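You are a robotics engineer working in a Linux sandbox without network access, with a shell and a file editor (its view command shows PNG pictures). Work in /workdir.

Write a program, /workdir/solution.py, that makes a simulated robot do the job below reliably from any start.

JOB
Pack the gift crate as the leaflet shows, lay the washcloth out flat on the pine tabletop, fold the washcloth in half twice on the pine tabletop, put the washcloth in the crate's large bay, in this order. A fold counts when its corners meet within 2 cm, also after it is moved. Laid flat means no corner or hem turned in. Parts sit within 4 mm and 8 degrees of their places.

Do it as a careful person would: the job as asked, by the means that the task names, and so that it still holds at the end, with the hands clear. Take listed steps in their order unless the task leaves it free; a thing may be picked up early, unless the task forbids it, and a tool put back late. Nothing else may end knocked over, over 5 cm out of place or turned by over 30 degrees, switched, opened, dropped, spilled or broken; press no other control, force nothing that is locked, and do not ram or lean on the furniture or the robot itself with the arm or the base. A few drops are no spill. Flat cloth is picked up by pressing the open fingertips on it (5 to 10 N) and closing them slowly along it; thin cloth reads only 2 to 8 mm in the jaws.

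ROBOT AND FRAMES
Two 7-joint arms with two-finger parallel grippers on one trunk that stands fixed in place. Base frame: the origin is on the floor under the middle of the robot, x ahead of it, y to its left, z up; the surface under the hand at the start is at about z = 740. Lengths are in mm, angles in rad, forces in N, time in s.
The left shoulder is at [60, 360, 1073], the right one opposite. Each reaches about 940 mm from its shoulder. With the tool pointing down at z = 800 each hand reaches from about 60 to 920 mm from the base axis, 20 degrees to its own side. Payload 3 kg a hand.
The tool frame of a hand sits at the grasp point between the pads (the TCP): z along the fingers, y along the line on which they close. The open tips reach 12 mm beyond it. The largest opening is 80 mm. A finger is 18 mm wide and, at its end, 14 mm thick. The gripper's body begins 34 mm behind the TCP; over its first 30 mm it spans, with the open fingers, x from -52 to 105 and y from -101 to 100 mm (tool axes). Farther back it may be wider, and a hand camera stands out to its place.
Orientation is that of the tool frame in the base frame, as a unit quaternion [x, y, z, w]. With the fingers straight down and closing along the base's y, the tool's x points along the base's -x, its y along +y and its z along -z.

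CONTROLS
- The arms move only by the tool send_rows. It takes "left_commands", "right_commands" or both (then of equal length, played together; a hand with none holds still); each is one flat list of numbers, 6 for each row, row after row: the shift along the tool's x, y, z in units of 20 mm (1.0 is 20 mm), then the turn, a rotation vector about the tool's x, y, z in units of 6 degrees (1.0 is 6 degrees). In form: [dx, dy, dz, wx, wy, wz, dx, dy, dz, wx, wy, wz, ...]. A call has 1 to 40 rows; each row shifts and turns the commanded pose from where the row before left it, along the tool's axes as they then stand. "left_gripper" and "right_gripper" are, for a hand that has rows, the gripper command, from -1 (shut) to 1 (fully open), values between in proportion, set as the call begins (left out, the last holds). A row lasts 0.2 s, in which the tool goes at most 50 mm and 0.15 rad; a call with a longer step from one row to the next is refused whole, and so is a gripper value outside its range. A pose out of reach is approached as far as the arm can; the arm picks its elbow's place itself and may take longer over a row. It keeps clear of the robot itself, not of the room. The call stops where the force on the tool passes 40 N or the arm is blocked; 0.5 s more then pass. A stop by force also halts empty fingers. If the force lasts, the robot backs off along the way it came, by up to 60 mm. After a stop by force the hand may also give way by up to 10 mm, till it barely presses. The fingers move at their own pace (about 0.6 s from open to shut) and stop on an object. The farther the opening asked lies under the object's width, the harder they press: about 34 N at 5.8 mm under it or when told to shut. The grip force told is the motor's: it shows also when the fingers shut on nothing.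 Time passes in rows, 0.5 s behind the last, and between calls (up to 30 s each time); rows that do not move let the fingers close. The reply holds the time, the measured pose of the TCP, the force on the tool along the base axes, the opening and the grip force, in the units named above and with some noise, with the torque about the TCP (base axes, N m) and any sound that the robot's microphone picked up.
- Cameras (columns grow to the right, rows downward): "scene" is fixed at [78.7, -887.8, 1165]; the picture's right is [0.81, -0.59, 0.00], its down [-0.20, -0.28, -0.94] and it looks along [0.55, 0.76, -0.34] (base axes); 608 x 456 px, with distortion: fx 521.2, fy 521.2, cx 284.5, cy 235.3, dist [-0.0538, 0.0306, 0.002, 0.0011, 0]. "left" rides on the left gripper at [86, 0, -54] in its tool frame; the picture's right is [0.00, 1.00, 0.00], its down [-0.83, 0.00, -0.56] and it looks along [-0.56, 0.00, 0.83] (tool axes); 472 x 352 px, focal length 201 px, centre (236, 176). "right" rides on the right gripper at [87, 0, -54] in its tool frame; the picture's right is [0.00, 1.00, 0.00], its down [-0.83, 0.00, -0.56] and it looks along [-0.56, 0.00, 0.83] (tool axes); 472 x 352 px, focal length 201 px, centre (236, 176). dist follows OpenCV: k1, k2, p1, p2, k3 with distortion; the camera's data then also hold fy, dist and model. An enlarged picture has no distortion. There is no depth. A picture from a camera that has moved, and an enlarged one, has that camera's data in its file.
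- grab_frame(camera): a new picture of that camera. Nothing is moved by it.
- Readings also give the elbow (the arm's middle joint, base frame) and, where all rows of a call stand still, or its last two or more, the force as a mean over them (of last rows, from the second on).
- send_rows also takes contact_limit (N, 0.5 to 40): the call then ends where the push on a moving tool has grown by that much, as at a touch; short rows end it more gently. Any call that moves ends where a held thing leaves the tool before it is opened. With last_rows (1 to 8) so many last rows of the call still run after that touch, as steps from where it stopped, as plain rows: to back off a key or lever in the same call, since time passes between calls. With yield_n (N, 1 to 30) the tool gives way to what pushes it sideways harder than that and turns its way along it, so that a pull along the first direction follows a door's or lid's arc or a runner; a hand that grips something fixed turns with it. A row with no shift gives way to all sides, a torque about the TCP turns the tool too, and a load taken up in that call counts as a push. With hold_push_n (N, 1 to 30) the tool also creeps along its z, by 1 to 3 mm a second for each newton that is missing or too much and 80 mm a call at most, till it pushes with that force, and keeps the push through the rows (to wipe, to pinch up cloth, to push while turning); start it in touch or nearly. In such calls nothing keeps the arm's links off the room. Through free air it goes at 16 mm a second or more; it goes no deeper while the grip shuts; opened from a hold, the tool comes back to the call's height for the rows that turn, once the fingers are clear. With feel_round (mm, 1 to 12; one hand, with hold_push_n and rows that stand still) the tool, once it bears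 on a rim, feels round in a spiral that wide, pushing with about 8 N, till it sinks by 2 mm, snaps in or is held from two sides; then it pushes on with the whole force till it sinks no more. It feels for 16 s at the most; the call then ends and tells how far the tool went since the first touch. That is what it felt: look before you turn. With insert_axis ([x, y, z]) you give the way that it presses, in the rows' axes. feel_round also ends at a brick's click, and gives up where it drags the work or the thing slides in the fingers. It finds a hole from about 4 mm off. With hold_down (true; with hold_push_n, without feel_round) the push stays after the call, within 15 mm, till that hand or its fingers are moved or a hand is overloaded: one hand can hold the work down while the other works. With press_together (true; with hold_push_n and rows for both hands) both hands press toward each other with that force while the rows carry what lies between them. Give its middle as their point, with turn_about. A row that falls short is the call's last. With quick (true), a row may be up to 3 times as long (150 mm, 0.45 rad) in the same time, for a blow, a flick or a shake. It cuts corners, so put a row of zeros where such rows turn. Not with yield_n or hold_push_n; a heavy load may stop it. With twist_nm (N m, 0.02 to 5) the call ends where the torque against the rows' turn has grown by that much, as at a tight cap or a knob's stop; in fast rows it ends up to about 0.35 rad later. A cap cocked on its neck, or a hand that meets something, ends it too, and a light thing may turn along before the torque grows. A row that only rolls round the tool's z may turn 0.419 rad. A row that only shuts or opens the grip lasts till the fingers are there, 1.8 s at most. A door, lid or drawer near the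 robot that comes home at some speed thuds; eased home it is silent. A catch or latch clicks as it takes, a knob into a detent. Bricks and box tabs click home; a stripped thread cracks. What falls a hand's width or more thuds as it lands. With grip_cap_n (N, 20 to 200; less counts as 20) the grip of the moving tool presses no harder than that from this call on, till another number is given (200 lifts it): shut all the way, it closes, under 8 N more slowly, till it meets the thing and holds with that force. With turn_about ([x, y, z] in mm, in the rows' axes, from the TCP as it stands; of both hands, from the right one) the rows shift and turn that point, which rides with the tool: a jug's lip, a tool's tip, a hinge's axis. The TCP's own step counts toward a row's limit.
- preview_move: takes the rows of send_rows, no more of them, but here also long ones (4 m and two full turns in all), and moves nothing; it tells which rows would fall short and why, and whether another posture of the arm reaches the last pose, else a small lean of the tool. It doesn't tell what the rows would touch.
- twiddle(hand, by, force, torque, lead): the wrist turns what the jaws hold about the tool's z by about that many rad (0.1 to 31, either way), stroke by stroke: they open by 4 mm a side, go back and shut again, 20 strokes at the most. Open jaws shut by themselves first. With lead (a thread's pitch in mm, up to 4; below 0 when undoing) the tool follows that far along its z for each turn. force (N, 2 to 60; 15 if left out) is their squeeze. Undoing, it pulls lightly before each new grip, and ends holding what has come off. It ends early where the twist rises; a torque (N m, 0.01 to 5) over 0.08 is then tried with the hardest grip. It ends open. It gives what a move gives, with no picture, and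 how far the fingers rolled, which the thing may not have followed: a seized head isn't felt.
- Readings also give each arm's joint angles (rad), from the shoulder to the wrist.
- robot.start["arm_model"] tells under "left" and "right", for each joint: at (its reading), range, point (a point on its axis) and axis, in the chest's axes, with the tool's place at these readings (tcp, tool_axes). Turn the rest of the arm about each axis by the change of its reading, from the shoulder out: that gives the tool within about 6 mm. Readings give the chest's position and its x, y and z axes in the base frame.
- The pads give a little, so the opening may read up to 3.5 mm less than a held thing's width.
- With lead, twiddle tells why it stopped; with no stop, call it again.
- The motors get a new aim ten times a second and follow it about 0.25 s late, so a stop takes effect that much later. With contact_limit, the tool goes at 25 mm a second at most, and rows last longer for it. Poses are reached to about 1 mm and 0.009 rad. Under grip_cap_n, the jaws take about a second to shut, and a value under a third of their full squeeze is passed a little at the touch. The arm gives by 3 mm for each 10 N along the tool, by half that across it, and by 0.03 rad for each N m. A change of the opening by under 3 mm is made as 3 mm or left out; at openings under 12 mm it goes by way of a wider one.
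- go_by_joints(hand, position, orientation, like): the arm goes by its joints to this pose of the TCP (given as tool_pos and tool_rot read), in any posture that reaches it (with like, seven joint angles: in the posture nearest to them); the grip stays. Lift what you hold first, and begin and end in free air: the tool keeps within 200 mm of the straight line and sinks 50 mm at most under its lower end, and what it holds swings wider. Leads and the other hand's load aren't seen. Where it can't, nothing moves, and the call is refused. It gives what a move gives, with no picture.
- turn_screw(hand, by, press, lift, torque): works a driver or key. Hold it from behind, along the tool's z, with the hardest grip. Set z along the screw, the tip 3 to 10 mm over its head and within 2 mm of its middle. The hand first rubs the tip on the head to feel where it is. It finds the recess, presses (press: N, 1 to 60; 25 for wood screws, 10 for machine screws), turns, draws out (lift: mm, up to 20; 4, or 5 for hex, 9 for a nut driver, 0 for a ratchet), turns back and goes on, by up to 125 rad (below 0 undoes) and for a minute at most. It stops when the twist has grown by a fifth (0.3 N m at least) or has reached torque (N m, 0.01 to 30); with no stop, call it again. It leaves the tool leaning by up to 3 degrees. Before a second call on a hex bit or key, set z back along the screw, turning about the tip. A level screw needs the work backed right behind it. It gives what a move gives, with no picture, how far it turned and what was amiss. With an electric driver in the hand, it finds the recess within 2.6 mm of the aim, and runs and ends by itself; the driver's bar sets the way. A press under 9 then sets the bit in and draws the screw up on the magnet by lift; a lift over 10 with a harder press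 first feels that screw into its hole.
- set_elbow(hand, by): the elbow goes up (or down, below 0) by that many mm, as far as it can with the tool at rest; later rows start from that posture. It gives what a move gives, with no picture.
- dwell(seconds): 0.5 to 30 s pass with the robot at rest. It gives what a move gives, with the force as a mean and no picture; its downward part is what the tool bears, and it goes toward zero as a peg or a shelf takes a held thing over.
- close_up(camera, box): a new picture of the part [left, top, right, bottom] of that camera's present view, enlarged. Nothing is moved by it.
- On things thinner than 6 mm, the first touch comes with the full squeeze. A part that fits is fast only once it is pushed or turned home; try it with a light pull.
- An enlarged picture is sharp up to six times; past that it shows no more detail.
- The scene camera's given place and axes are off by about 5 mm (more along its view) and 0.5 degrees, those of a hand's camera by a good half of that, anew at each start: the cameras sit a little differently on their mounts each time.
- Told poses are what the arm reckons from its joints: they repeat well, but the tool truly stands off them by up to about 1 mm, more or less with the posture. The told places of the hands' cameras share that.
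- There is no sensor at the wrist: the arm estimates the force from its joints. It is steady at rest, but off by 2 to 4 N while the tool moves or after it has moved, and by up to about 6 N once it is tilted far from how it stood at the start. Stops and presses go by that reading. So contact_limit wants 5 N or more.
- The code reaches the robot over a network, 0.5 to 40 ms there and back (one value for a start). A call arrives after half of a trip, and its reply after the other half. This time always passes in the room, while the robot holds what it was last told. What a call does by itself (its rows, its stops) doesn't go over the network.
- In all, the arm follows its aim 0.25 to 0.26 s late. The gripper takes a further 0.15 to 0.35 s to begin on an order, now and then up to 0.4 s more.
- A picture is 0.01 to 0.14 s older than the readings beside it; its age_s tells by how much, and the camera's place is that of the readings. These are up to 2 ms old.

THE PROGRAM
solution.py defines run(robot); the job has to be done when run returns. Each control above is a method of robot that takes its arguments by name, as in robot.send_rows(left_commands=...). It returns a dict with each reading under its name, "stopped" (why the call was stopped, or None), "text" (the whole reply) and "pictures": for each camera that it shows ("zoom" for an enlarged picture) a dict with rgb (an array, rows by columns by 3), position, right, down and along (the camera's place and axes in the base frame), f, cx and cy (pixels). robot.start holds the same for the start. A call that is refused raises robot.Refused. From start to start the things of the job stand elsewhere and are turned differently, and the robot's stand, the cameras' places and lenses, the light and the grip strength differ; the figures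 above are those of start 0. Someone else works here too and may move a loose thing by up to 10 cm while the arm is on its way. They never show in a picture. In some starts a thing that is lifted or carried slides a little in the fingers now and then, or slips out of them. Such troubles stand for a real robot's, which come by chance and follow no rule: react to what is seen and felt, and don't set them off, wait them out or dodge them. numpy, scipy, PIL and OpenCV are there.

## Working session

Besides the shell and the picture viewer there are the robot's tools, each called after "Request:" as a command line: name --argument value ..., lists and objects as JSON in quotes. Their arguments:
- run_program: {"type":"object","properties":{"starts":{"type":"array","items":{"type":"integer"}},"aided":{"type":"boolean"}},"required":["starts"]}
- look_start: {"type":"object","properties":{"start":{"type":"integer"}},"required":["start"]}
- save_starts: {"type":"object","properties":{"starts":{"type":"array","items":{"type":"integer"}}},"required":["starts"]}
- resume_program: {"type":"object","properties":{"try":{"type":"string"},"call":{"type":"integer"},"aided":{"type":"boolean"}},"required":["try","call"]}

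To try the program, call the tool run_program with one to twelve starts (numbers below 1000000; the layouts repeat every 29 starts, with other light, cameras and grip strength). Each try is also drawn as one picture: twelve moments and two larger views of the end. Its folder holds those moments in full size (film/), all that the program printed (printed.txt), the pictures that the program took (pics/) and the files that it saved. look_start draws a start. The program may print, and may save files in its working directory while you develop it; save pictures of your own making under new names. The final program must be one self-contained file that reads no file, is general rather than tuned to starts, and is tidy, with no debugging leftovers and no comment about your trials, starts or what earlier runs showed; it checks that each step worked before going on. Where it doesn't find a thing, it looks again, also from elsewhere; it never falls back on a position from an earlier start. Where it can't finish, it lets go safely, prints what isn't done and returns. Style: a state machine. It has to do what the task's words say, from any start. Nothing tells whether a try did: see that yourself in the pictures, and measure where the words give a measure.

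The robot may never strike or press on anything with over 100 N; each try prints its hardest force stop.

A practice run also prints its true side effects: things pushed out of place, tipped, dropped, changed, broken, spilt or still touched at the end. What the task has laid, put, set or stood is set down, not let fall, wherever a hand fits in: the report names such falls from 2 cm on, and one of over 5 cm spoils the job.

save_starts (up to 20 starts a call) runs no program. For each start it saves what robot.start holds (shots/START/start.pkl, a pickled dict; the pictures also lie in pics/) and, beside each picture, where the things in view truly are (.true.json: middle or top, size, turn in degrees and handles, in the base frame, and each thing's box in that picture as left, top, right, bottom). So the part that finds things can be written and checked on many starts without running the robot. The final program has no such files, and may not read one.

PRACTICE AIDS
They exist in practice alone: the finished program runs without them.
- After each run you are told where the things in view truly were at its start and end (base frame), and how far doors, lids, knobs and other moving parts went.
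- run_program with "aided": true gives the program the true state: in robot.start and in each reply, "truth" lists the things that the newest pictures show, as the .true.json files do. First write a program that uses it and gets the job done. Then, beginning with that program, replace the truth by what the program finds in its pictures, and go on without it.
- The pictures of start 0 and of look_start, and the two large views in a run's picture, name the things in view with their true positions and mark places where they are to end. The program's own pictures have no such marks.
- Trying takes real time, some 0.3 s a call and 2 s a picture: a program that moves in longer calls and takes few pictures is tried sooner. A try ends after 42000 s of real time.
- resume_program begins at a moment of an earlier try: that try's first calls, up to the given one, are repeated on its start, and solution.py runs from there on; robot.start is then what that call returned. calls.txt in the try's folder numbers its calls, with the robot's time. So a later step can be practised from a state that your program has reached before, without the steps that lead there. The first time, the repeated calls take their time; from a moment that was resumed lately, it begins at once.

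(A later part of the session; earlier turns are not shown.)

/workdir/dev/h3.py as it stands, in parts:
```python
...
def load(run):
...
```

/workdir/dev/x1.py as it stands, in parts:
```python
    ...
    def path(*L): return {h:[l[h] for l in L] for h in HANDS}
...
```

```bash
cd /workdir && cat src/i_job.py && cat src/a_base.py
```

```text
# ---------------------------------------------------------------- the state machine

class Job:
    """Each state is a method that returns the next state. Trouble in one leads to its recovery, a few times at most."""
    STEPS = "pack the crate", "lay the washcloth flat", "fold it once", "fold it twice", "put it in the bay"
    MOST_DETOURS = 20       # moves of parts that do not end in a seat
    EDGE_LOOKOUTS = (0, 0), (80, 90), (40, -70), (140, 20)      # from the left hand's place of rest

    def __init__(self, robot):
        self.robot, self.arms = robot, Arms(robot)
        self.scene = Scene(self.arms)
        self.packer, self.folder = Packer(self.scene), Folder(self.scene)
        self.shape = None       # the washcloth as last seen
        self.steps_done = self.detours = 0
        self.troubles = collections.Counter()

    def run(self):
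        recovery = {
            self.find_crate: (self.find_crate, 5), self.find_parts: (self.find_crate, 3),
            self.pick: (self.put_back, 14), self.carry: (self.put_back, 12), self.insert: (self.put_back, 10),
            self.set_down: (self.put_back, 10), self.nudge: (self.find_crate, 3),
            self.put_back: (self.find_crate, 5), self.check_crate: (self.find_crate, 3),
            self.find_edge: (self.find_edge, len(self.EDGE_LOOKOUTS) - 1),
            self.spread: (self.free_hands, 16), self.shake_out: (self.free_hands, 6),
        }
        state = self.find_crate
        while state:
            try:
                state = state()
            except (Trouble, self.robot.Refused) as trouble:
                print(f"{state.__name__}: {trouble}")
                self.troubles[state] += 1
                fallback, most = recovery.get(state, (self.free_hands, 4))
                state = fallback if self.troubles[state] <= most else self.give_up
        undone = self.STEPS[self.steps_done:]
        print("Not done: " + ", ".join(undone) if undone else "The job is done.")

    def find_crate(self):
        scene, stood = self.scene, self.scene.crate.spot
        views = [scene.find_crate(self.troubles[self.find_crate]), self.arms.look("left")]
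        if scene.table is None:
            scene.calibrate("right")
            scene.find_bounds(views + scene.survey()[0])
        else:
            scene.view_of("right", scene.crate.insert_hull(), 0, 220)
            if not scene.sight_crate("right", 7.0):
                scene.crate.spot = stood
                raise Trouble("the crate does not show clearly")
        if "left" not in scene.calibrated:
            scene.calibrate("left")
        return self.find_parts

    def find_parts(self):
        if self.troubles[self.insert] > 1:      # a packed part may be in the way
            self.packer.review_seats()
        self.scene.find_parts()
        return self.pick

    def pick(self):
        if not self.packer.plan():
            return self.nudge
        self.packer.pick()
        return self.carry if self.packer.move.final else self.set_down

    def set_down(self):
        self.packer.set_down()
        return self.after_detour(self.find_parts if self.packer.move.part.upright.upset else self.pick)

    def nudge(self):
        self.packer.nudge()
        return self.after_detour(self.find_crate)

    def after_detour(self, state):
        self.detours += 1
        return state if self.detours <= self.MOST_DETOURS else self.give_up

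    def carry(self):
        self.packer.carry()
        return self.insert

    def insert(self):
        self.packer.insert()
        return self.pick if self.packer.next_part() else self.check_crate

    def put_back(self):
        self.packer.put_back()
        return self.find_crate

    def confirm(self, step, worked=True):
        """Count the step as done, and those after it as still to do."""
        self.steps_done = self.STEPS.index(step) + bool(worked)
        if not worked:
            raise Trouble(f"it did not work to {step}")

    def check_crate(self):
        self.packer.review_seats()
        self.confirm("pack the crate", not self.packer.next_part())
        self.scene.park("right")
        return self.find_edge

    def find_edge(self):
        self.scene.sight_left_edge(self.EDGE_LOOKOUTS[self.troubles[self.find_edge]])
        return self.spread

    def spread(self):
        self.steps_done = 1
        self.folder.spread(self.shape or self.folder.survey())
        self.shape = self.folder.smooth()
        self.confirm("lay the washcloth flat", self.shape.is_flat())
        return self.fold_once

    def fold_once(self):
        self.folder.fold_once(self.shape)
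        self.shape = self.folder.survey(6.0)
        self.confirm("fold it once", self.shape.is_strip())
        return self.turn_strip

    def turn_strip(self):
        self.folder.turn_strip(self.shape)
        self.shape = self.folder.survey(6.0)
        self.confirm("fold it once", self.shape.is_strip())
        return self.fold_twice

    def fold_twice(self):
        self.folder.fold_twice(self.shape)
        self.shape = self.folder.survey(15.0)
        self.confirm("fold it twice", self.shape.is_packet())
        return self.stow

    def stow(self):
        self.folder.stow(self.shape)
        self.shape = self.folder.view_bay()
        self.confirm("put it in the bay", self.shape.is_packet(8.0) and self.folder.in_bay(self.shape))
        return self.finish

    def free_hands(self):
        """Let go of the washcloth and go on from the shape that it has; after two failures on one shape, begin anew."""
        self.folder.let_go()
        self.shape = self.folder.survey(6.0)
        if self.shape.is_flat():
            self.confirm("lay the washcloth flat")
            return self.fold_once
        if self.shape.line[:, 1].min() < self.folder.crate_side() - 20:
            return self.shake_out
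        if self.steps_done == 3 and self.shape.is_strip() and self.troubles[self.fold_twice] % 2:
            return self.fold_twice
        if self.steps_done == 4 and self.shape.is_packet() and self.troubles[self.stow] % 2:
            return self.stow
        laid_ends = self.folder.laid_ends
        hopeful = self.troubles[self.spread] % 2 and (laid_ends is None or self.shape.shows_whole_hem(laid_ends))
        return self.spread if hopeful or not self.shape.is_crumpled() else self.shake_out

    def shake_out(self):
        self.steps_done = 1
        self.shape = self.folder.shake_out(self.shape)
        self.troubles[self.spread] += self.troubles[self.spread] % 2
        return self.spread

    def give_up(self):
        with contextlib.suppress(Trouble, self.robot.Refused):
            self.folder.let_go() if self.steps_done else self.packer.put_back()
        return self.finish

    def finish(self):
        for hand in HANDS:
            with contextlib.suppress(Trouble, self.robot.Refused):
                self.scene.park(hand)


def run(robot):
    Job(robot).run()
import collections
import contextlib
import functools
import itertools

import cv2
import numpy as np
from scipy import ndimage
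from scipy.optimize import least_squares
from scipy.spatial.transform import Rotation

HANDS = ("left", "right")
SHOULDER = {"left": np.array([60.0, 360.0, 1073.0]), "right": np.array([60.0, -360.0, 1073.0])}
TABLE_Z = 740.0
TIP = 12.0                      # fingertips beyond the TCP
CAMERA = np.array([86.0, 0.0, -54.0])   # in the tool frame
UPPER_ARM, FOREARM = 326.6, 392.8
FOREARM_CRANK = 0.212           # between the forearm's axis and the line from elbow to wrist
WRIST_BEND = 12.0               # a straighter wrist may flip over
WRIST_REACH = 706.0             # shoulder to wrist, a little short of the straight arm
WRIST_ROOM = 280.0              # the least that the wrist stays ahead of the shoulder
WRIST_ROLL = (-3.648, 2.077)    # range of the last joint
ELBOW_ROLL = 0.45               # of the third joint, with the elbow up and a little out
DOWN = np.diag([-1.0, 1.0, -1.0])
UP = np.array([0.0, 0.0, 1.0])


class Trouble(Exception):
    """A step did not work; the state machine decides whether to try it again."""


# ---------------------------------------------------------------- geometry

def other(hand):
    return HANDS[hand == "left"]


def unit(v):
    return np.asarray(v, float) / max(np.linalg.norm(v), 1e-9)


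def wrap(angle, period=360.0):
    return (angle + period / 2) % period - period / 2


def bearing(v):
    return float(np.degrees(np.arctan2(v[1], v[0])))


def heading(angle):
    return np.array([np.cos(np.radians(angle)), np.sin(np.radians(angle))])


def about_z(angle):
    return Rotation.from_euler("z", angle, degrees=True).as_matrix()


def at(xy, height):
    """The point that lies so high above the tabletop."""
    return np.array([xy[0], xy[1], TABLE_Z + height])


class Pose:
    """A tool pose: position, yaw from the straight-down stance, and the way the fingers lean (degrees)."""

    def __init__(self, pos, yaw=0.0, lean=(0.0, 0.0)):
        self.pos, self.yaw, self.lean = np.array(pos, float), float(yaw), np.array(lean, float)

    @classmethod
    def from_matrix(cls, pos, rot, yaw_near):
        lean = unit(rot[:2, 2]) * np.degrees(np.arccos(np.clip(-rot[2, 2], -1, 1)))
        turn = cls(pos, 0, lean).tilt.T @ rot @ DOWN
        return cls(pos, yaw_near + wrap(bearing(turn[:, 0]) - yaw_near), lean)

    @property
    def tilt(self):
        return Rotation.from_rotvec(np.radians([self.lean[1], -self.lean[0], 0])).as_matrix()

    @property
    def rot(self):
        return self.tilt @ about_z(self.yaw) @ DOWN

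    def shifted(self, by):
        return Pose(self.pos + np.pad(np.asarray(by, float), (0, 3 - len(by))), self.yaw, self.lean)

    def raised_to(self, height):
        return Pose(at(self.pos, height), self.yaw, self.lean)

    def toward(self, other, share):
        return Pose(self.pos + (other.pos - self.pos) * share, self.yaw + (other.yaw - self.yaw) * share,
                    self.lean + (other.lean - self.lean) * share)

    def place(self, points):
        """Points of the tool frame in the base frame."""
        return np.asarray(points, float) @ self.rot.T + self.pos


def yaw_range(hand, pos, margin=14.0):
    """The yaws that the wrist allows at a place."""
    out = bearing(np.asarray(pos)[:2] - SHOULDER[hand][:2])
    low, high = np.degrees(WRIST_ROLL) if hand == "left" else -np.degrees(WRIST_ROLL[::-1])
    return out + low + margin, out + high - margin


def allowed_yaws(hand, pos, yaw, period=360.0, margin=14.0):
    low, high = yaw_range(hand, pos, margin)
    return list(np.arange(low + (yaw - low) % period, high, period))


def wrist_bend(wrist, along):
    """How far (degrees) the tool is bent down or aside from the forearm, with the elbow up."""
    far, out = np.linalg.norm(wrist), unit(wrist[:2])
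    elbow = np.arccos(np.clip((FOREARM ** 2 + far ** 2 - UPPER_ARM ** 2) / (2 * FOREARM * far), -1, 1))
    forearm = np.arccos(-wrist[2] / far) - elbow - FOREARM_CRANK
    aside = np.arcsin(abs(along[1] * out[0] - along[0] * out[1]))
    return np.degrees(forearm - np.arctan2(along[:2] @ out, -along[2]) + 0.6 * aside)


def reach_left(hand, pose):
    """How much farther the arm could stretch, draw in or straighten its wrist; below zero the pose is out of reach."""
    along = pose.rot[:, 2]
    flange = pose.pos - 207.0 * along - SHOULDER[hand]
    wrist = flange - 88.0 * unit(flange - along * (flange @ along))
    return min(WRIST_REACH - np.linalg.norm(wrist), flange[0] - WRIST_ROOM,
               3.0 * (wrist_bend(wrist, along) - WRIST_BEND))


def leaned_to_reach(hand, pose, most=50.0):
    """The pose with the fingers leaned away from the shoulder just as far as the reach needs."""
    out = unit((pose.pos - SHOULDER[hand])[:2])
    leaned = (Pose(pose.pos, pose.yaw, pose.lean + out * angle) for angle in np.arange(0.0, most + 1, 2.0))
    return max(leaned, key=lambda p: min(reach_left(hand, p), 0.0))


def viewing_pose(hand, target, yaw, distance, pitch=0.0):
    """A pose in reach from which the hand's camera has the target in the clear part of its picture."""
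    out = unit((target - SHOULDER[hand])[:2])
    sight = CAMERA + distance * unit([-0.33, 0.0, 0.95])
    poses = (Pose(target, yaw, heading(yaw) * pitch + out * angle) for angle in sorted(range(-30, 50, 2), key=abs))
    return max((pose.shifted(-pose.rot @ sight) for pose in poses), key=lambda pose: min(reach_left(hand, pose), 15.0))


class View:
    """A picture with its camera."""

    def __init__(self, picture, mount=None):
        self.rgb = picture["rgb"]
        self.f, self.centre = picture["f"], np.array([picture["cx"], picture["cy"]]) - 0.5
        self.told_pos = np.array(picture["position"], float)
        axes = np.column_stack([picture[k] for k in ("right", "down", "along")])
        self.told_axes = Rotation.from_matrix(axes).as_matrix()
        self.correct(np.zeros(6) if mount is None else mount)

    def correct(self, mount):
        """Apply the camera's error on its mount: a shift and a turn in its own axes."""
        self.pos = self.told_pos + self.told_axes @ mount[:3]
        self.axes = self.told_axes @ Rotation.from_rotvec(mount[3:]).as_matrix()

    def pixels(self, points):
        seen = (np.asarray(points, float) - self.pos) @ self.axes
        return seen[..., :2] / np.maximum(seen[..., 2:], 1e-3) * self.f + self.centre

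    def shows(self, points, margin=0.0):
        px = self.pixels(points)
        return np.all((px >= margin) & (px <= np.array(self.rgb.shape[1::-1]) - 1 - margin), -1)

    def behind_fingers(self, points):
        """Whether the points lie in the part of the picture that the hand itself takes up."""
        seen = (np.asarray(points, float) - self.pos) @ self.axes
        return seen[..., 1] > 0.2 * seen[..., 2]

    @staticmethod
    def read(image, pixels):
        px = np.clip(pixels, -1e4, 1e4).astype(np.float32)
        return cv2.remap(image, px[..., 0], px[..., 1], cv2.INTER_LINEAR, borderMode=cv2.BORDER_REPLICATE)

    def sample(self, points, image=None):
        return self.read(self.rgb if image is None else image, self.pixels(points))


class Grid:
    """A raster over the table: rows run along x, columns along y."""

    def __init__(self, low, high, step=1.0):
        self.low, self.step = np.array(low, float), step
        self.xy = np.stack(np.meshgrid(*(np.arange(a, b, step) for a, b in zip(low, high)), indexing="ij"), -1)

    def level(self, height):
        return np.concatenate([self.xy, np.full_like(self.xy[..., :1], TABLE_Z + height)], -1)

    def to_table(self, cells):
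        """OpenCV's (column, row) as (x, y)."""
        return np.asarray(cells, float)[..., ::-1] * self.step + self.low

    def read(self, image, xy):
        cells = np.moveaxis((np.asarray(xy, float) - self.low) / self.step, -1, 0)
        return ndimage.map_coordinates(image.astype(np.float32), cells.reshape(2, -1), order=1).reshape(cells.shape[1:])


# ---------------------------------------------------------------- the robot

class Arms:
    """The robot's controls in terms of poses in the base frame."""

    def __init__(self, robot):
        self.robot, self.now = robot, robot.start
        self.mount = {hand: np.zeros(6) for hand in HANDS}
        self.aim = {hand: self.pose(hand) for hand in HANDS}    # where the next rows begin
        self.readings = dict.fromkeys(HANDS, 1)                 # how many readings that rests on

    def pose(self, hand):
        pos = np.array(self.now[hand + "_tool_pos"])
        roll = np.degrees(self.now[hand + "_joint angles"][6])
        near = bearing(pos - SHOULDER[hand]) + (roll if hand == "left" else -roll)
        return Pose.from_matrix(pos, Rotation.from_quat(self.now[hand + "_tool_rot"]).as_matrix(), near)

    def gap(self, hand):
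        return self.now[hand + "_finger_gap"]

    def force(self, hand):
        return np.array(self.now.get(hand + "_mean force", self.now[hand + "_wrist_force"]))

    def height(self, hand):
        return self.pose(hand).pos[2] - TABLE_Z

    def send(self, poses, gap=None, **options):
        """Play one row for each pose, with one hand or both; returns why the call was stopped, if it was."""
        for hand, own in poses.items():
            options[hand + "_commands"] = self.rows([self.aim[hand]] + own)
            opening = gap.get(hand) if isinstance(gap, dict) else gap
            if opening is not None:
                options[hand + "_gripper"] = float(np.clip(opening / 40.0 - 1, -1, 1))
        self.now = self.robot.send_rows(**options)
        stopped = self.now["stopped"] or ("out of reach" if "out of reach" in self.now["text"] else None)
        for hand, own in poses.items():
            self.track(hand, None if stopped or "hold_push_n" in options else own[-1])
        return stopped

    def track(self, hand, goal):
        """Each move ends a little off its aim, so the aim is averaged over the readings since the last stop."""
        read = self.pose(hand)
        if goal is None or np.linalg.norm(goal.pos - read.pos) + abs(goal.yaw - read.yaw) > 2.5:
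            self.aim[hand], self.readings[hand] = read, 0
        elif goal is not self.aim[hand]:
            self.readings[hand] = min(self.readings[hand] + 1, 5)
            self.aim[hand] = goal.toward(read, 1 / self.readings[hand])

    def wait(self, hands, rows=1, **options):
        return self.send({hand: [self.aim[hand]] * rows for hand in ([hands] if hands in HANDS else hands)}, **options)

    def shut(self, hands, gap, force, **options):
        """Close the jaws; a stop by force halts the fingers halfway, so they are then told again."""
        if self.wait(hands, gap=gap, grip_cap_n=force, **options):
            self.wait(hands, gap=gap)

    def move(self, paths, step=46.0, rest=0, **options):
        """Lead the hands in step through their waypoints; `step` is mm a row, for all legs or for each."""
        paths = {hand: [path] if isinstance(path, Pose) else list(path) for hand, path in paths.items()}
        legs = max(map(len, paths.values()))
        paths = {hand: [self.aim[hand]] + path + path[-1:] * (legs - len(path)) for hand, path in paths.items()}
        poses = {hand: [] for hand in paths}
        for leg, length in enumerate(np.broadcast_to(step, legs)):
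            ends = [path[leg:leg + 2] for path in paths.values()]
            count = int(np.ceil(max(max(np.linalg.norm(b.pos - a.pos) / length, 0.1,
                                        (abs(b.yaw - a.yaw) + np.linalg.norm(b.lean - a.lean)) / 8.4)
                                    for a, b in ends)))
            for hand, (a, b) in zip(paths, ends):
                poses[hand] += [a.toward(b, (k + 1) / count) for k in range(count)]
        poses = {hand: own + own[-1:] * rest for hand, own in poses.items()}
        for first in range(0, max(map(len, poses.values())), 40):
            stopped = self.send({hand: own[first:first + 40] for hand, own in poses.items()}, **options)
            if stopped:
                return stopped
        return None

    def relax(self, hand):
        """Bring an elbow that has wandered aside back up; the tool has to be in free air."""
        joints, pose = np.array(self.now[hand + "_joint angles"]), self.pose(hand)
        if abs(joints[2] - ELBOW_ROLL) > 0.5:
            joints[[0, 2, 4]] = joints[0] + joints[2] - ELBOW_ROLL, ELBOW_ROLL, 0.0
            with contextlib.suppress(self.robot.Refused):
                self.now = self.robot.go_by_joints(hand=hand, position=pose.pos.tolist(), like=joints.tolist(),
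                                                   orientation=list(self.now[hand + "_tool_rot"]))
                self.track(hand, None)

    @staticmethod
    def rows(poses):
        rows = []
        for a, b in itertools.pairwise(poses):
            shift = a.rot.T @ (b.pos - a.pos)
            turn = Rotation.from_matrix(a.rot.T @ b.rot).as_rotvec()
            shift *= min(1.0, 49.5 / max(np.linalg.norm(shift), 1e-9))
            turn *= min(1.0, 0.149 / max(np.linalg.norm(turn), 1e-9))
            rows += np.round(np.r_[shift / 20.0, np.degrees(turn) / 6.0], 6).tolist()
        return rows

    def look(self, hand, points=None, margin=6.0):
        """A picture from a hand's camera, enlarged to the given points if there are any."""
        if points is None:
            return View(self.robot.grab_frame(camera=hand)["pictures"][hand], self.mount[hand])
        whole = self.camera_at(hand, self.pose(hand))
        size = np.array(whole.rgb.shape[1::-1])
        px = whole.pixels(points)
        low = np.clip(px.min(0) - margin, 0, size - 24)
        high = np.clip(px.max(0) + margin, low + 24, size)
        reply = self.robot.close_up(camera=hand, box=[int(v) for v in np.r_[low, high]])
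        return View(reply["pictures"]["zoom"], self.mount[hand])

    def camera_at(self, hand, pose):
        """Where a hand's camera would be, with the tool at this pose."""
        start = self.robot.start
        view = View(start["pictures"][hand])
        turn = pose.rot @ Rotation.from_quat(start[hand + "_tool_rot"]).as_matrix().T
        view.told_pos = pose.pos + turn @ (view.told_pos - start[hand + "_tool_pos"])
        view.told_axes = turn @ view.told_axes
        view.correct(self.mount[hand])
        return view
```

```bash
cd /workdir && ls runs | tail -20 && ls runs/052_start424 && cat runs/052_start424/printed.txt | head -40 && wc -l runs/052_start424/calls.txt
```

```text
047_start392
047_start395
047_start396
047_start404
048_start379
049_start380
050_start379
051_start380
052_start406
052_start407
052_start408
052_start414
052_start417
052_start418
052_start420
052_start422
052_start424
052_start426
052_start428
052_start431
calls.txt
film
film.png
pics
printed.txt
solution.py
set_down: something is under the soap
put_back: the right hand was stopped on its way: stopped in row 7 (right hand): the held thing left the tool; the commanded pose is now the measured one
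set_down: the right hand was stopped on its way: stopped in row 23 (right hand): the held thing left the tool; the commanded pose is now the measured one
find_parts: the soap is nowhere to be seen
find_parts: the soap is nowhere to be seen
find_parts: the soap is nowhere to be seen
find_parts: the soap is nowhere to be seen
Not done: pack the crate, lay the washcloth flat, fold it once, fold it twice, put it in the bay
204 runs/052_start424/calls.txt
```

```bash
cd /workdir && cut -c1-170 runs/052_start424/calls.txt | sed -n 55,175p
```

```text
55 104.9 s send_rows
56 106.2 s send_rows
57 108.0 s send_rows
58 112.1 s send_rows
59 113.4 s send_rows
60 115.5 s send_rows
61 116.6 s send_rows
62 117.8 s send_rows
63 122.9 s send_rows
64 122.9 s grab_frame
65 124.9 s grab_frame
66 126.5 s send_rows
67 126.5 s close_up
68 126.5 s close_up
69 128.1 s send_rows
70 128.1 s close_up
71 129.6 s send_rows
72 129.6 s close_up
73 139.7 s send_rows
74 139.7 s close_up
75 141.1 s send_rows
76 141.1 s close_up
77 150.8 s send_rows
78 150.8 s close_up
79 155.0 s send_rows
80 155.0 s close_up
81 157.9 s send_rows
82 157.9 s close_up
83 171.6 s send_rows
84 171.6 s close_up
85 174.2 s send_rows
86 175.5 s send_rows
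87 176.6 s send_rows
88 180.0 s send_rows
89 182.7 s send_rows
90 183.8 s send_rows
91 184.9 s send_rows
92 193.0 s send_rows
93 193.0 s close_up
94 195.1 s send_rows
95 196.6 s send_rows
96 197.7 s send_rows
97 200.9 s send_rows
98 203.5 s send_rows
99 204.6 s send_rows
100 205.7 s send_rows
101 208.9 s send_rows
102 208.9 s close_up
103 210.3 s send_rows
104 210.3 s close_up
105 221.0 s send_rows
106 221.0 s close_up
107 222.5 s send_rows
108 222.5 s close_up
109 229.3 s send_rows
110 229.3 s close_up
111 233.5 s send_rows
112 233.5 s close_up
113 236.5 s send_rows
114 236.5 s close_up
115 242.4 s send_rows
116 242.4 s close_up
117 244.6 s send_rows
118 246.1 s send_rows
119 247.2 s send_rows
120 252.3 s send_rows
121 253.2 s send_rows
122 254.5 s send_rows
123 257.5 s send_rows
124 259.4 s go_by_joints
125 259.4 s grab_frame
126 261.2 s grab_frame
127 262.8 s send_rows
128 262.8 s close_up
129 262.8 s close_up
130 265.5 s send_rows
131 265.5 s close_up
132 266.8 s send_rows
133 266.9 s close_up
134 277.2 s send_rows
135 277.2 s close_up
136 278.7 s send_rows
137 278.7 s close_up
138 286.1 s send_rows
139 288.3 s send_rows
140 288.3 s close_up
141 289.7 s send_rows
142 289.7 s close_up
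143 293.6 s send_rows
144 297.2 s send_rows
145 297.2 s grab_frame
146 299.1 s grab_frame
147 301.4 s send_rows
148 301.4 s close_up
149 301.4 s close_up
150 304.1 s send_rows
151 304.1 s close_up
152 305.4 s send_rows
153 305.4 s close_up
154 314.9 s send_rows
155 314.9 s close_up
156 316.2 s send_rows
157 316.2 s close_up
158 323.9 s send_rows
159 326.3 s send_rows
160 326.3 s close_up
161 327.6 s send_rows
162 327.6 s close_up
163 331.5 s send_rows
164 334.4 s send_rows
165 334.4 s grab_frame
166 336.3 s grab_frame
167 338.6 s send_rows
168 338.6 s close_up
169 338.6 s close_up
170 341.2 s send_rows
171 341.2 s close_up
172 342.6 s send_rows
173 342.6 s close_up
174 352.7 s send_rows
175 352.7 s close_up
```

```bash
cd /workdir && python3 - <<'E'
import json,glob,os
for f in sorted(glob.glob('runs/052_start424/pics/*.json')):
    d=json.load(open(f))
    print(os.path.basename(f), [round(v) for v in d['position']], [round(v,2) for v in d['along']], round(d['f']))
E
cat src/c_things.py | sed -n 1,330p
```

```text
000_left.json [558, 166, 1133] [0.56, 0.0, -0.83] 201
000_right.json [377, -270, 1046] [0.56, 0.0, -0.83] 201
000_scene.json [4, -886, 1129] [0.61, 0.74, -0.28] 539
005_right.json [534, -120, 1135] [0.56, -0.0, -0.83] 201
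006_left.json [380, 379, 1133] [0.34, 0.0, -0.94] 201
008_zoom.json [543, -24, 987] [0.56, 0.01, -0.83] 386
011_zoom.json [583, -202, 969] [0.54, 0.16, -0.83] 348
013_zoom.json [573, -136, 988] [-0.29, 0.48, -0.83] 378
016_zoom.json [682, 21, 970] [-0.48, -0.3, -0.83] 314
018_zoom.json [684, -150, 989] [-0.53, -0.18, -0.83] 324
021_zoom.json [594, -343, 1105] [0.03, 0.33, -0.94] 276
023_zoom.json [464, -344, 1105] [0.03, 0.33, -0.94] 281
025_zoom.json [687, -156, 1043] [-0.11, 0.55, -0.83] 237
029_zoom.json [547, -110, 988] [0.55, -0.1, -0.83] 373
032_zoom.json [591, 68, 968] [0.49, -0.27, -0.83] 334
034_zoom.json [588, -20, 988] [-0.38, -0.42, -0.83] 316
037_zoom.json [678, -177, 969] [-0.43, 0.37, -0.82] 302
039_zoom.json [681, -10, 988] [-0.48, 0.29, -0.83] 298
045_zoom.json [595, -344, 1105] [0.03, 0.33, -0.94] 274
047_zoom.json [465, -345, 1105] [0.02, 0.33, -0.94] 281
050_zoom.json [464, -234, 884] [0.56, 0.03, -0.83] 233
056_zoom.json [588, -161, 898] [0.01, 0.56, -0.83] 263
068_zoom.json [713, -339, 867] [-0.56, -0.05, -0.82] 491
081_right.json [534, -119, 1134] [0.56, -0.0, -0.83] 201
082_left.json [380, 379, 1133] [0.34, 0.01, -0.94] 201
084_zoom.json [584, -107, 989] [0.5, 0.25, -0.83] 343
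085_zoom.json [584, -107, 989] [0.5, 0.25, -0.83] 343
087_zoom.json [575, -89, 1105] [0.29, 0.16, -0.94] 287
090_zoom.json [447, -92, 1105] [0.27, 0.19, -0.94] 250
093_zoom.json [594, -347, 1106] [0.04, 0.32, -0.95] 276
095_zoom.json [465, -347, 1105] [0.03, 0.33, -0.94] 282
098_zoom.json [607, -93, 937] [-0.54, -0.16, -0.83] 448
100_zoom.json [540, -244, 894] [0.05, 0.86, -0.51] 580
102_zoom.json [491, -140, 937] [0.5, 0.26, -0.83] 434
105_zoom.json [525, -204, 885] [0.14, -0.54, -0.83] 561
116_zoom.json [459, -93, 847] [0.62, -0.14, -0.78] 524
126_zoom.json [596, -346, 1105] [0.03, 0.33, -0.94] 275
128_zoom.json [465, -347, 1105] [0.03, 0.33, -0.94] 282
131_zoom.json [575, -88, 1104] [0.29, 0.15, -0.95] 287
133_zoom.json [447, -91, 1105] [0.27, 0.19, -0.94] 251
135_zoom.json [710, -324, 931] [-0.56, 0.06, -0.82] 540
138_zoom.json [590, -436, 888] [0.37, 0.77, -0.51] 512
140_zoom.json [585, -321, 932] [0.56, 0.04, -0.83] 561
142_zoom.json [648, -204, 818] [0.0, -0.81, -0.59] 507
153_right.json [535, -119, 1135] [0.56, -0.0, -0.83] 201
154_left.json [380, 379, 1133] [0.34, 0.01, -0.94] 201
156_zoom.json [585, -107, 988] [0.51, 0.25, -0.82] 343
157_zoom.json [585, -107, 988] [0.51, 0.25, -0.82] 343
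159_zoom.json [595, -347, 1107] [0.03, 0.33, -0.94] 277
161_zoom.json [466, -346, 1105] [0.03, 0.33, -0.94] 281
164_zoom.json [575, -88, 1105] [0.29, 0.15, -0.95] 287
166_zoom.json [447, -91, 1104] [0.27, 0.19, -0.94] 251
169_zoom.json [574, 170, 1104] [0.31, -0.11, -0.95] 298
171_zoom.json [446, 175, 1104] [0.29, -0.15, -0.94] 246
175_right.json [534, -120, 1134] [0.56, 0.0, -0.83] 201
176_left.json [381, 381, 1133] [0.34, -0.0, -0.94] 201
178_zoom.json [586, -107, 988] [0.51, 0.24, -0.83] 343
179_zoom.json [586, -107, 988] [0.51, 0.24, -0.83] 343
181_zoom.json [595, -346, 1104] [0.03, 0.33, -0.95] 276
183_zoom.json [466, -347, 1105] [0.03, 0.33, -0.94] 281
186_zoom.json [575, -88, 1104] [0.3, 0.15, -0.94] 286
188_zoom.json [447, -91, 1105] [0.27, 0.19, -0.95] 249
191_zoom.json [575, 171, 1104] [0.31, -0.12, -0.94] 300
193_zoom.json [446, 174, 1104] [0.3, -0.14, -0.94] 246
197_right.json [534, -117, 1134] [0.56, -0.0, -0.83] 201
198_left.json [380, 380, 1133] [0.35, 0.0, -0.94] 201
200_zoom.json [585, -107, 988] [0.5, 0.24, -0.83] 342
201_zoom.json [585, -107, 988] [0.5, 0.24, -0.83] 342
203_zoom.json [595, -348, 1104] [0.03, 0.33, -0.94] 275
205_zoom.json [465, -347, 1104] [0.03, 0.33, -0.94] 282
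208_zoom.json [575, -88, 1104] [0.29, 0.15, -0.94] 286
210_zoom.json [446, -92, 1104] [0.27, 0.19, -0.94] 250
213_zoom.json [575, 171, 1104] [0.31, -0.11, -0.94] 298
215_zoom.json [445, 173, 1104] [0.3, -0.14, -0.94] 246
220_right.json [533, -120, 1135] [0.56, 0.0, -0.83] 201
221_left.json [382, 380, 1134] [0.34, -0.0, -0.94] 201
223_zoom.json [584, -106, 988] [0.51, 0.25, -0.83] 342
224_zoom.json [584, -106, 988] [0.51, 0.25, -0.83] 342
226_zoom.json [594, -347, 1104] [0.03, 0.33, -0.94] 274
228_zoom.json [465, -347, 1104] [0.03, 0.33, -0.94] 281
231_zoom.json [575, -88, 1105] [0.29, 0.15, -0.94] 286
233_zoom.json [446, -91, 1105] [0.28, 0.19, -0.94] 251
236_zoom.json [575, 171, 1104] [0.31, -0.11, -0.94] 298
238_zoom.json [447, 173, 1105] [0.29, -0.14, -0.94] 246


# ---------------------------------------------------------------- bodies that may be in the way

class Solid:
    """An upright box on the table, with its corners rounded and its top domed as far as told."""

    def __init__(self, spot, middle, half, top, rounding=0.0, dome=0.0):
        self.spot, self.middle, self.half, self.top, self.rounding, self.dome = spot, middle, half, top, rounding, dome

    def distance(self, points):
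        own = own_frame(points, self.spot)
        aside = box_distance(own[..., :2] - self.middle, self.half, self.rounding) + self.dome
        above = own[..., 2] - self.top + self.dome
        inside = np.minimum(np.maximum(aside, above), 0)
        return np.hypot(np.maximum(aside, 0), np.maximum(above, 0)) + inside - self.dome


class Table:
    """The tabletop, by its near, right and left edges."""

    def __init__(self, near, right, left):
        self.near, self.right, self.left = near, right, left

    def distance(self, points):
        return points[..., 2] - TABLE_Z

    def holds(self, xy):
        return (xy[..., 0] > self.near) & (xy[..., 1] > self.right) & (xy[..., 1] < self.left)


class Leaflet:
    """The sheet that leans back behind the crate."""
    SLANT, HEIGHT = 0.506, 265.0

    def __init__(self, foot, left_end):
        self.foot, self.left_end = foot, left_end

    def distance(self, points):
        height = points[..., 2] - TABLE_Z
        before = (self.foot + self.SLANT * height - points[..., 0]) / np.hypot(1, self.SLANT)
        return np.maximum.reduce([before, points[..., 1] - self.left_end, height - self.HEIGHT])


class Gripper:
    """A hand as boxes in its tool frame: three for each finger, then body, camera, camera arm and wrist."""

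    def __init__(self, pose, gap):
        finger = np.array([[(-9, 0, -7), (9, 14.5, TIP)], [(-10, 4, -20), (10, 21, -7)],
                           [(-11, 4, -34), (11, 27, -20)]])
        finger += [0, gap / 2, 0]
        rest = [[(-45, -102, -126), (36, 102, -34)], [(67, -17, -73), (105, 17, -35)],
                [(30, -8, -100), (70, 8, -55)], [(-60, -60, -260), (60, 60, -126)]]
        self.pose, self.boxes = pose, np.sort(np.vstack([finger, finger * [1, -1, 1], rest]), 1)

    def distance(self, points):
        own = (points - self.pose.pos) @ self.pose.rot
        return np.min([box_distance(own - box.mean(0), (box[1] - box[0]) / 2) for box in self.boxes], 0)

    @classmethod
    @functools.cache
    def skin(cls, gap, stroke=0.0):
        """Points all over the hand, and on the way of its tips as they close by `stroke`, in the tool frame."""
        points = [rectangle((0, 0), (x, (gap - closed) / 2), TIP) for x in (0, 9)
                  for closed in np.arange(stroke, 0, -4.0)]
        for low, high in cls(None, gap).boxes:
            spacing = min(high - low) / 3.5
            inside = np.array(list(itertools.product(*(np.linspace(a, b, int((b - a) / spacing) + 2)
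                                                       for a, b in zip(low, high)))))
            points.append(inside[np.any((inside == low)[:, :2], 1) | np.any(inside == high, 1)])
            if 8 < spacing < 30:    # a leading edge must not straddle a thin wall
                points.append(strokes(rectangle((low + high)[:2] / 2, (high - low)[:2] / 2, high[2]), 7.0, True)[:, 0])
        return np.vstack(points)


def clearance(points, bodies):
    return np.min([body.distance(points) for body in bodies], 0)


def in_sight(view, outline, spot, bodies):
    """The strokes of an outline that none of the bodies hides."""
    if not bodies:
        return outline
    points = placed(outline.mean(1), spot)
    back = view.pos - points
    far = np.linalg.norm(back, axis=1, keepdims=True)
    shares = (4.0 + np.linspace(0, 1, 40) * np.minimum(far - 44.0, 160.0)) / far
    return outline[clearance(points[:, None] + back[:, None] * shares[..., None], bodies).min(1) > 1.0]


# ---------------------------------------------------------------- the parts

class Part:
    """A thing to be packed. Its own frame stands in the middle of its foot."""
    grips = ()          # (yaw of the hand from the part's, width in the jaws, cost)
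    yaws = (0.0,)       # the turns to try when looking for it
    swatches = ()       # (colour, point at which it shows from any side)
    pitches = 0.0, -10.0, 10.0, -20.0, 20.0, -30.0, -40.0      # of the hand that grips it
    sure_score = 0.72   # of its pattern
    sure_share = 0.3    # of its outline
    reversible = False  # whether its top is just like its foot
    grip_along = 0.0    # how far along its x it is gripped
    steady = 6.0        # the tilt from which it still settles on its foot

    def __init__(self, name, seat):
        self.name, self.seat = name, np.array(seat, float)
        self.spot, self.packed = None, False
        self.upright = self
        self.posture = self     # or how it lies, once it has toppled
        self.upset = False      # whether that may have changed unseen

    def postures(self):
        """The ways of standing or lying that have a pattern of their own."""
        return [self, Toppled(self)] if hasattr(self, "lying_pattern") else [self]

    def may_lean(self, spot):
        """Whether it could lean unseen at this spot, as a tall thing does that has landed among the pockets."""
        return spot[3] > Crate.FLOOR and not isinstance(self, (Ball, Divider))

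    def find(self, views, palettes, grid, floor, likelihood):
        """How surely (1 is sure) and where the part's colours show best on the grid."""
        layers = [(mosaic(views, [palette[colour] for palette in palettes], grid.level(floor + height)), weights)
                  for height, colour, weights in self.pattern()]
        found, score = match(grid, layers, self.radius + 14, self.yaws, likelihood)
        return score / self.sure_score, np.r_[found, floor]

    def shows_at(self, view, palette, spot):
        """How well the part's colours show at the spot, from 0 to 1."""
        return np.mean([view.sample(placed(ring(point[:2], 3.0, point[2], 6), spot), palette[colour])
                        for colour, point in self.swatches] or 1.0)

    def sight(self, view, spot, bodies=()):
        return view, tones(view), in_sight(view, self.outline(own_frame(view.pos, spot)), spot, bodies)

    def measure(self, views, spot, bodies=(), reaches=(5.0, 2.5, 1.2)):
        leeway = (8.0, 8.0, 10.0 if len(self.yaws) > 1 else 1e-3)
        return fit_spot([self.sight(view, spot, bodies) for view in views], spot, reaches, leeway)

    def hull(self, margin=0.0):
        """Points round its foot and its top."""
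        return np.vstack([strokes(rectangle((0, 0), np.add(self.half, margin), height), 8.0, closed=True)[:, 0]
                          for height in (0, self.height)])


class RoundPart(Part):
    barrels = ()        # (radius, from, to) of its upright walls
    marks = ()          # (radius, height) of the lines that run round it

    @property
    def half(self):
        return self.radius, self.radius

    @property
    def grips(self):
        return [(yaw, 2 * self.radius, 0.0) for yaw in range(0, 360, 15)]

    def solids(self, spot):
        return [Solid(spot, (0, 0), (radius, radius), top, radius) for radius, _, top in self.barrels]

    def outline(self, eye):
        toward, far = bearing(eye), np.linalg.norm(eye[:2])
        sweep = 360 if eye[2] > self.height else 160
        lines = [ring((0, 0), self.barrels[-1][0] - 0.3, self.height, sweep // 18, toward - sweep / 2, sweep)]
        if far > 2 * self.radius:
            lines += [ring((0, 0), radius, height, 10, toward - 65, 130) for radius, height in self.marks]
            for (radius, low, high), side in itertools.product(self.barrels, (-1, 1)):
                flank = radius * heading(toward + side * np.degrees(np.arccos(radius / far)))
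                lines.append(strokes([np.r_[flank, low], np.r_[flank, high]], 5.0, trim=2.0))
        return np.vstack(lines)


class Bottle(RoundPart):
    radius, height, grip_height, lying_grip = 17.0, 84.0, 54.0, 22.0
    barrels = (17.0, 0.0, 60.0), (11.2, 70.0, 84.0)
    marks = (17.0, 0.5), (17.0, 14.0), (17.0, 48.0)
    swatches = [("white", (0, 0, 83))] * 2 + [("orange", np.r_[13 * heading(turn), 58]) for turn in range(0, 360, 90)]

    def pattern(self):
        return (84, "white", disc(0, 9, 0.6)), (84, "white", disc(15, 20, -0.4)), (62, "orange", disc(11, 16, 0.6))

    def lying_pattern(self):
        return ((28, "orange", stripe(-40, -30, 10, 0.25)), (28, "white", stripe(-24, 2, 10, 0.4)),
                (28, "orange", stripe(8, 22, 10, 0.25)), (24, "white", stripe(30, 40, 7, 0.3)),
                (24, "white", patch((42, 17), 0, (6, 12), -0.6)), (28, "white", stripe(8, 22, 10, -0.2)))


class Balm(RoundPart):
    radius, height, grip_height, lying_grip = 9.7, 58.0, 46.0, 16.5
    barrels = (9.5, 0.0, 32.0), (9.7, 32.0, 58.0)
    marks = (9.5, 0.3), (9.7, 32.0)
    swatches = ("white", (0, 0, 56)), ("red", (0, 0, 8))

    def pattern(self):
        return ((58, "white", disc(0, 8, 0.8)), (58, "white", disc(13, 19, -0.8)), (8, "red", disc(0, 9, 0.6)),
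                (50, "orange", disc(11, 18, -0.6)))

    def lying_pattern(self):
        return ((14, "red", stripe(-27, 1, 6, 0.55)), (14, "white", stripe(5, 27, 6, 0.45)),
                (14, "white", patch((29, 10), 0, (5, 11), -0.3)), (14, "red", patch((29, 10), 0, (5, 11), -0.6)))


class Ball(RoundPart):
    radius, height, grip_height, lying_grip, steady = 24.0, 51.0, 31.5, 28.0, 16.0
    DOME, BAND = 23.0, 4.0      # the radius of its halves and half the width of the band between them

    def __init__(self, colour, seat):
        super().__init__(colour + " ball", seat)
        self.colour = colour
        self.swatches = [(colour, np.r_[12 * heading(turn), 28]) for turn in range(0, 360, 90)]

    def pattern(self):
        return (25.5, self.colour, disc(0, 21, 1.0)), (25.5, self.colour, disc(28, 36, -0.8))

    def solids(self, spot):
        return [Solid(spot, (0, 0), self.half, self.height, self.radius, self.DOME)]

    def outline(self, eye):
        middle = UP * self.height / 2
        far = np.linalg.norm(eye - middle)
        circle = ring((0, 0), self.radius * np.sqrt(1 - (self.radius / far) ** 2), self.radius ** 2 / far, 36)
        return middle + circle @ axes_round(eye - middle)

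    def band_axis(self, views, middle):
        """The near edge of the band round its middle shows as a dark line."""
        turns = [Rotation.from_euler("yz", (tilt, yaw), degrees=True).as_matrix() for tilt in range(0, 91, 3)
                 for yaw in np.linspace(0, 360, 1 + int(120 * np.sin(np.radians(tilt))), endpoint=False)]
        circles = np.einsum("nij,kj->nki", turns, ring((0, 0), self.radius - 0.5, 0.0, 60)[:, 0])
        axes, scores = np.array(turns)[..., 2], 0.0
        for view in views:
            back, far = unit(view.pos - middle), np.linalg.norm(view.pos - middle)
            seams = circles + (axes * np.sign(axes @ back)[:, None])[:, None] * self.BAND
            dark = view.sample(middle + seams, dark_lines(view, view.f / far))
            scores = scores + np.sum(dark * (seams @ back > 0.5 * self.radius), 1)
        return axes[np.argmax(scores)]

    def body(self, axis):
        """Points all over it, from the band's middle; the flat foot lies opposite the axis."""
        profile = [(self.DOME * np.cos(angle), self.DOME * np.sin(angle) + self.BAND * np.sign(angle))
                   for angle in np.radians(np.linspace(-60.5, 89, 18))]
        return np.vstack([ring((0, 0), radius, height, 40)[:, 0] for radius, height in profile]) @ axes_round(axis)

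    def fit_body(self, views, middle, axis):
        """The band's middle and the share of the outline that fits."""
        sights = [(view, tones(view), silhouette(self.body(axis), view.pos - middle, 0.0)) for view in views]
        return fit_outline(sights, lambda trial, _, own: own + trial, middle, (5.0, 3.0, 1.6), 8.0)


class Soap(Part):
    half, radius, height, grip_height, lying_grip = (28.0, 12.0), 30.0, 40.0, 34.0, 22.0
    grips = (0, 24.0, 0.0), (180, 24.0, 0.0), (90, 56.0, 4.0), (270, 56.0, 4.0)
    yaws = tuple(range(0, 180, 10))
    swatches = ("pale", (-21, 0, 38)), ("pale", (21, 0, 38))
    sure_score, steady, reversible = 0.55, 11.0, True
    BAND, EDGE = 12.0, 3.0

    def pattern(self):
        return ((40, "pale", patch((26, 10), 0, (-99, 0), 1.85)), (40, "pale", patch((10, 10), 0, (-99, 0), -1.3)),
                (40, "pale", patch(self.half, 0, (2, 8), -0.7)))

    def lying_pattern(self):
        return ((24, "pale", patch((18, 26), 0, (-99, 0), 1.85)), (24, "pale", patch((18, 10), 0, (-99, 0), -1.3)),
                (24, "pale", patch((20, 28), 0, (2, 8), -0.7)))

    def solids(self, spot):
        return [Solid(spot, (0, 0), self.half, self.height, self.EDGE)]

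    def outline(self, eye):
        core = np.vstack([rectangle((0, 0), np.subtract(self.half, self.EDGE), height)
                          for height in (self.EDGE, self.height - self.EDGE)])
        lines = [silhouette(core, eye, self.EDGE)]
        face = np.sign(eye[1]) * self.half[1]
        for x in (-self.BAND, self.BAND):
            if eye[2] > self.height + 0.3 * abs(eye[1]):
                lines.append(strokes([(x, -10, self.height), (x, 10, self.height)], 2.5))
            if abs(eye[1]) > 0.3 * eye[2]:
                lines.append(strokes([(x, face, 3), (x, face, self.height - 3)]))
        return np.vstack(lines)


class Divider(Part):
    half, radius, height, grip_height = (97.0, 2.5), 97.0, 52.0, 46.0
    grips = (0, 5.0, 0.0), (180, 5.0, 0.0)
    yaws = tuple(range(-90, 90, 3))
    pitches = 0.0, -10.0, 10.0, -20.0
    sure_score, sure_share = 0.4, 0.5
    REST = 5.0          # how high its rest holds it
    SHOULDER = 35.0
    PROFILE = (97, 0), (97, SHOULDER), (38, SHOULDER), (26, 52), (-26, 52), (-38, SHOULDER), (-97, SHOULDER), (-97, 0)

    def pattern(self):
        return ((12, "brown", patch((96, 2), 0, (-99, 0), 0.3)), (27, "brown", patch((96, 2), 0, (-99, 0), 0.5)),
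                (47, "brown", patch((30, 2), 0, (-99, 0), 0.2)), (16, "brown", patch((85, 12), 0, (15, 23), -0.7)))

    def find(self, views, palettes, grid, floor, likelihood):
        """Shadow hides its colour in places, so its outline is then tried all round the best match."""
        score, spot = super().find(views, palettes, grid, floor, likelihood)
        shifts = Grid((-48, -15), (49, 16), 1.5).level(-TABLE_Z).reshape(-1, 3) @ about_z(spot[2]).T
        turned = [spot + (0, 0, yaw, 0) for yaw in np.arange(-12.0, 12.1, 1.2)]
        fits = 0.0
        for view in views:
            outline, slopes = self.outline(own_frame(view.pos, spot)), edge_directions(tones(view)[..., 0], 0.006)
            fits = fits + np.array([edge_fits(view, slopes, placed(outline, trial), shifts) for trial in turned])
        turn, shift = np.unravel_index(np.argmax(fits), fits.shape)
        return score, turned[turn] + np.r_[shifts[shift], 0.0]

    def solids(self, spot):
        return [Solid(spot, (0, 0), (half, 2.5), top) for half, top in ((97, self.SHOULDER), (36, 44), (30, 52))]

    def rest(self):
        """The plate with a pair of posts at each end that it stands on."""
        spot = np.r_[self.spot[:3], 0.0]
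        return [Solid(spot, (0, 0), (70, 20), self.REST)] + [Solid(spot, (x, 0), (8, 14), 19.0) for x in (-57, 57)]

    def outline(self, eye):
        """From the side its near face shows; from above, both edges of the near shoulder and of the tab."""
        def face(y, profile):
            return strokes([(x, y, z) for x, z in profile], trim=1.5)

        if abs(eye[1]) > 0.1 * eye[2]:
            return face(2.5 * np.sign(eye[1]), self.PROFILE)
        profile = np.array(self.PROFILE) * [np.sign(eye[0]), 1]
        return np.vstack([face(y, level) for y in (-2.5, 2.5) for level in (profile[1:3], profile[3:5])])


class Toppled(Part):
    """A part that has fallen over. Its frame stands under its middle, with x toward the part's top."""
    yaws = tuple(range(0, 360, 10))
    pitches = tuple(range(-60, 35, 5))

    def __init__(self, part, tilt=90.0):
```

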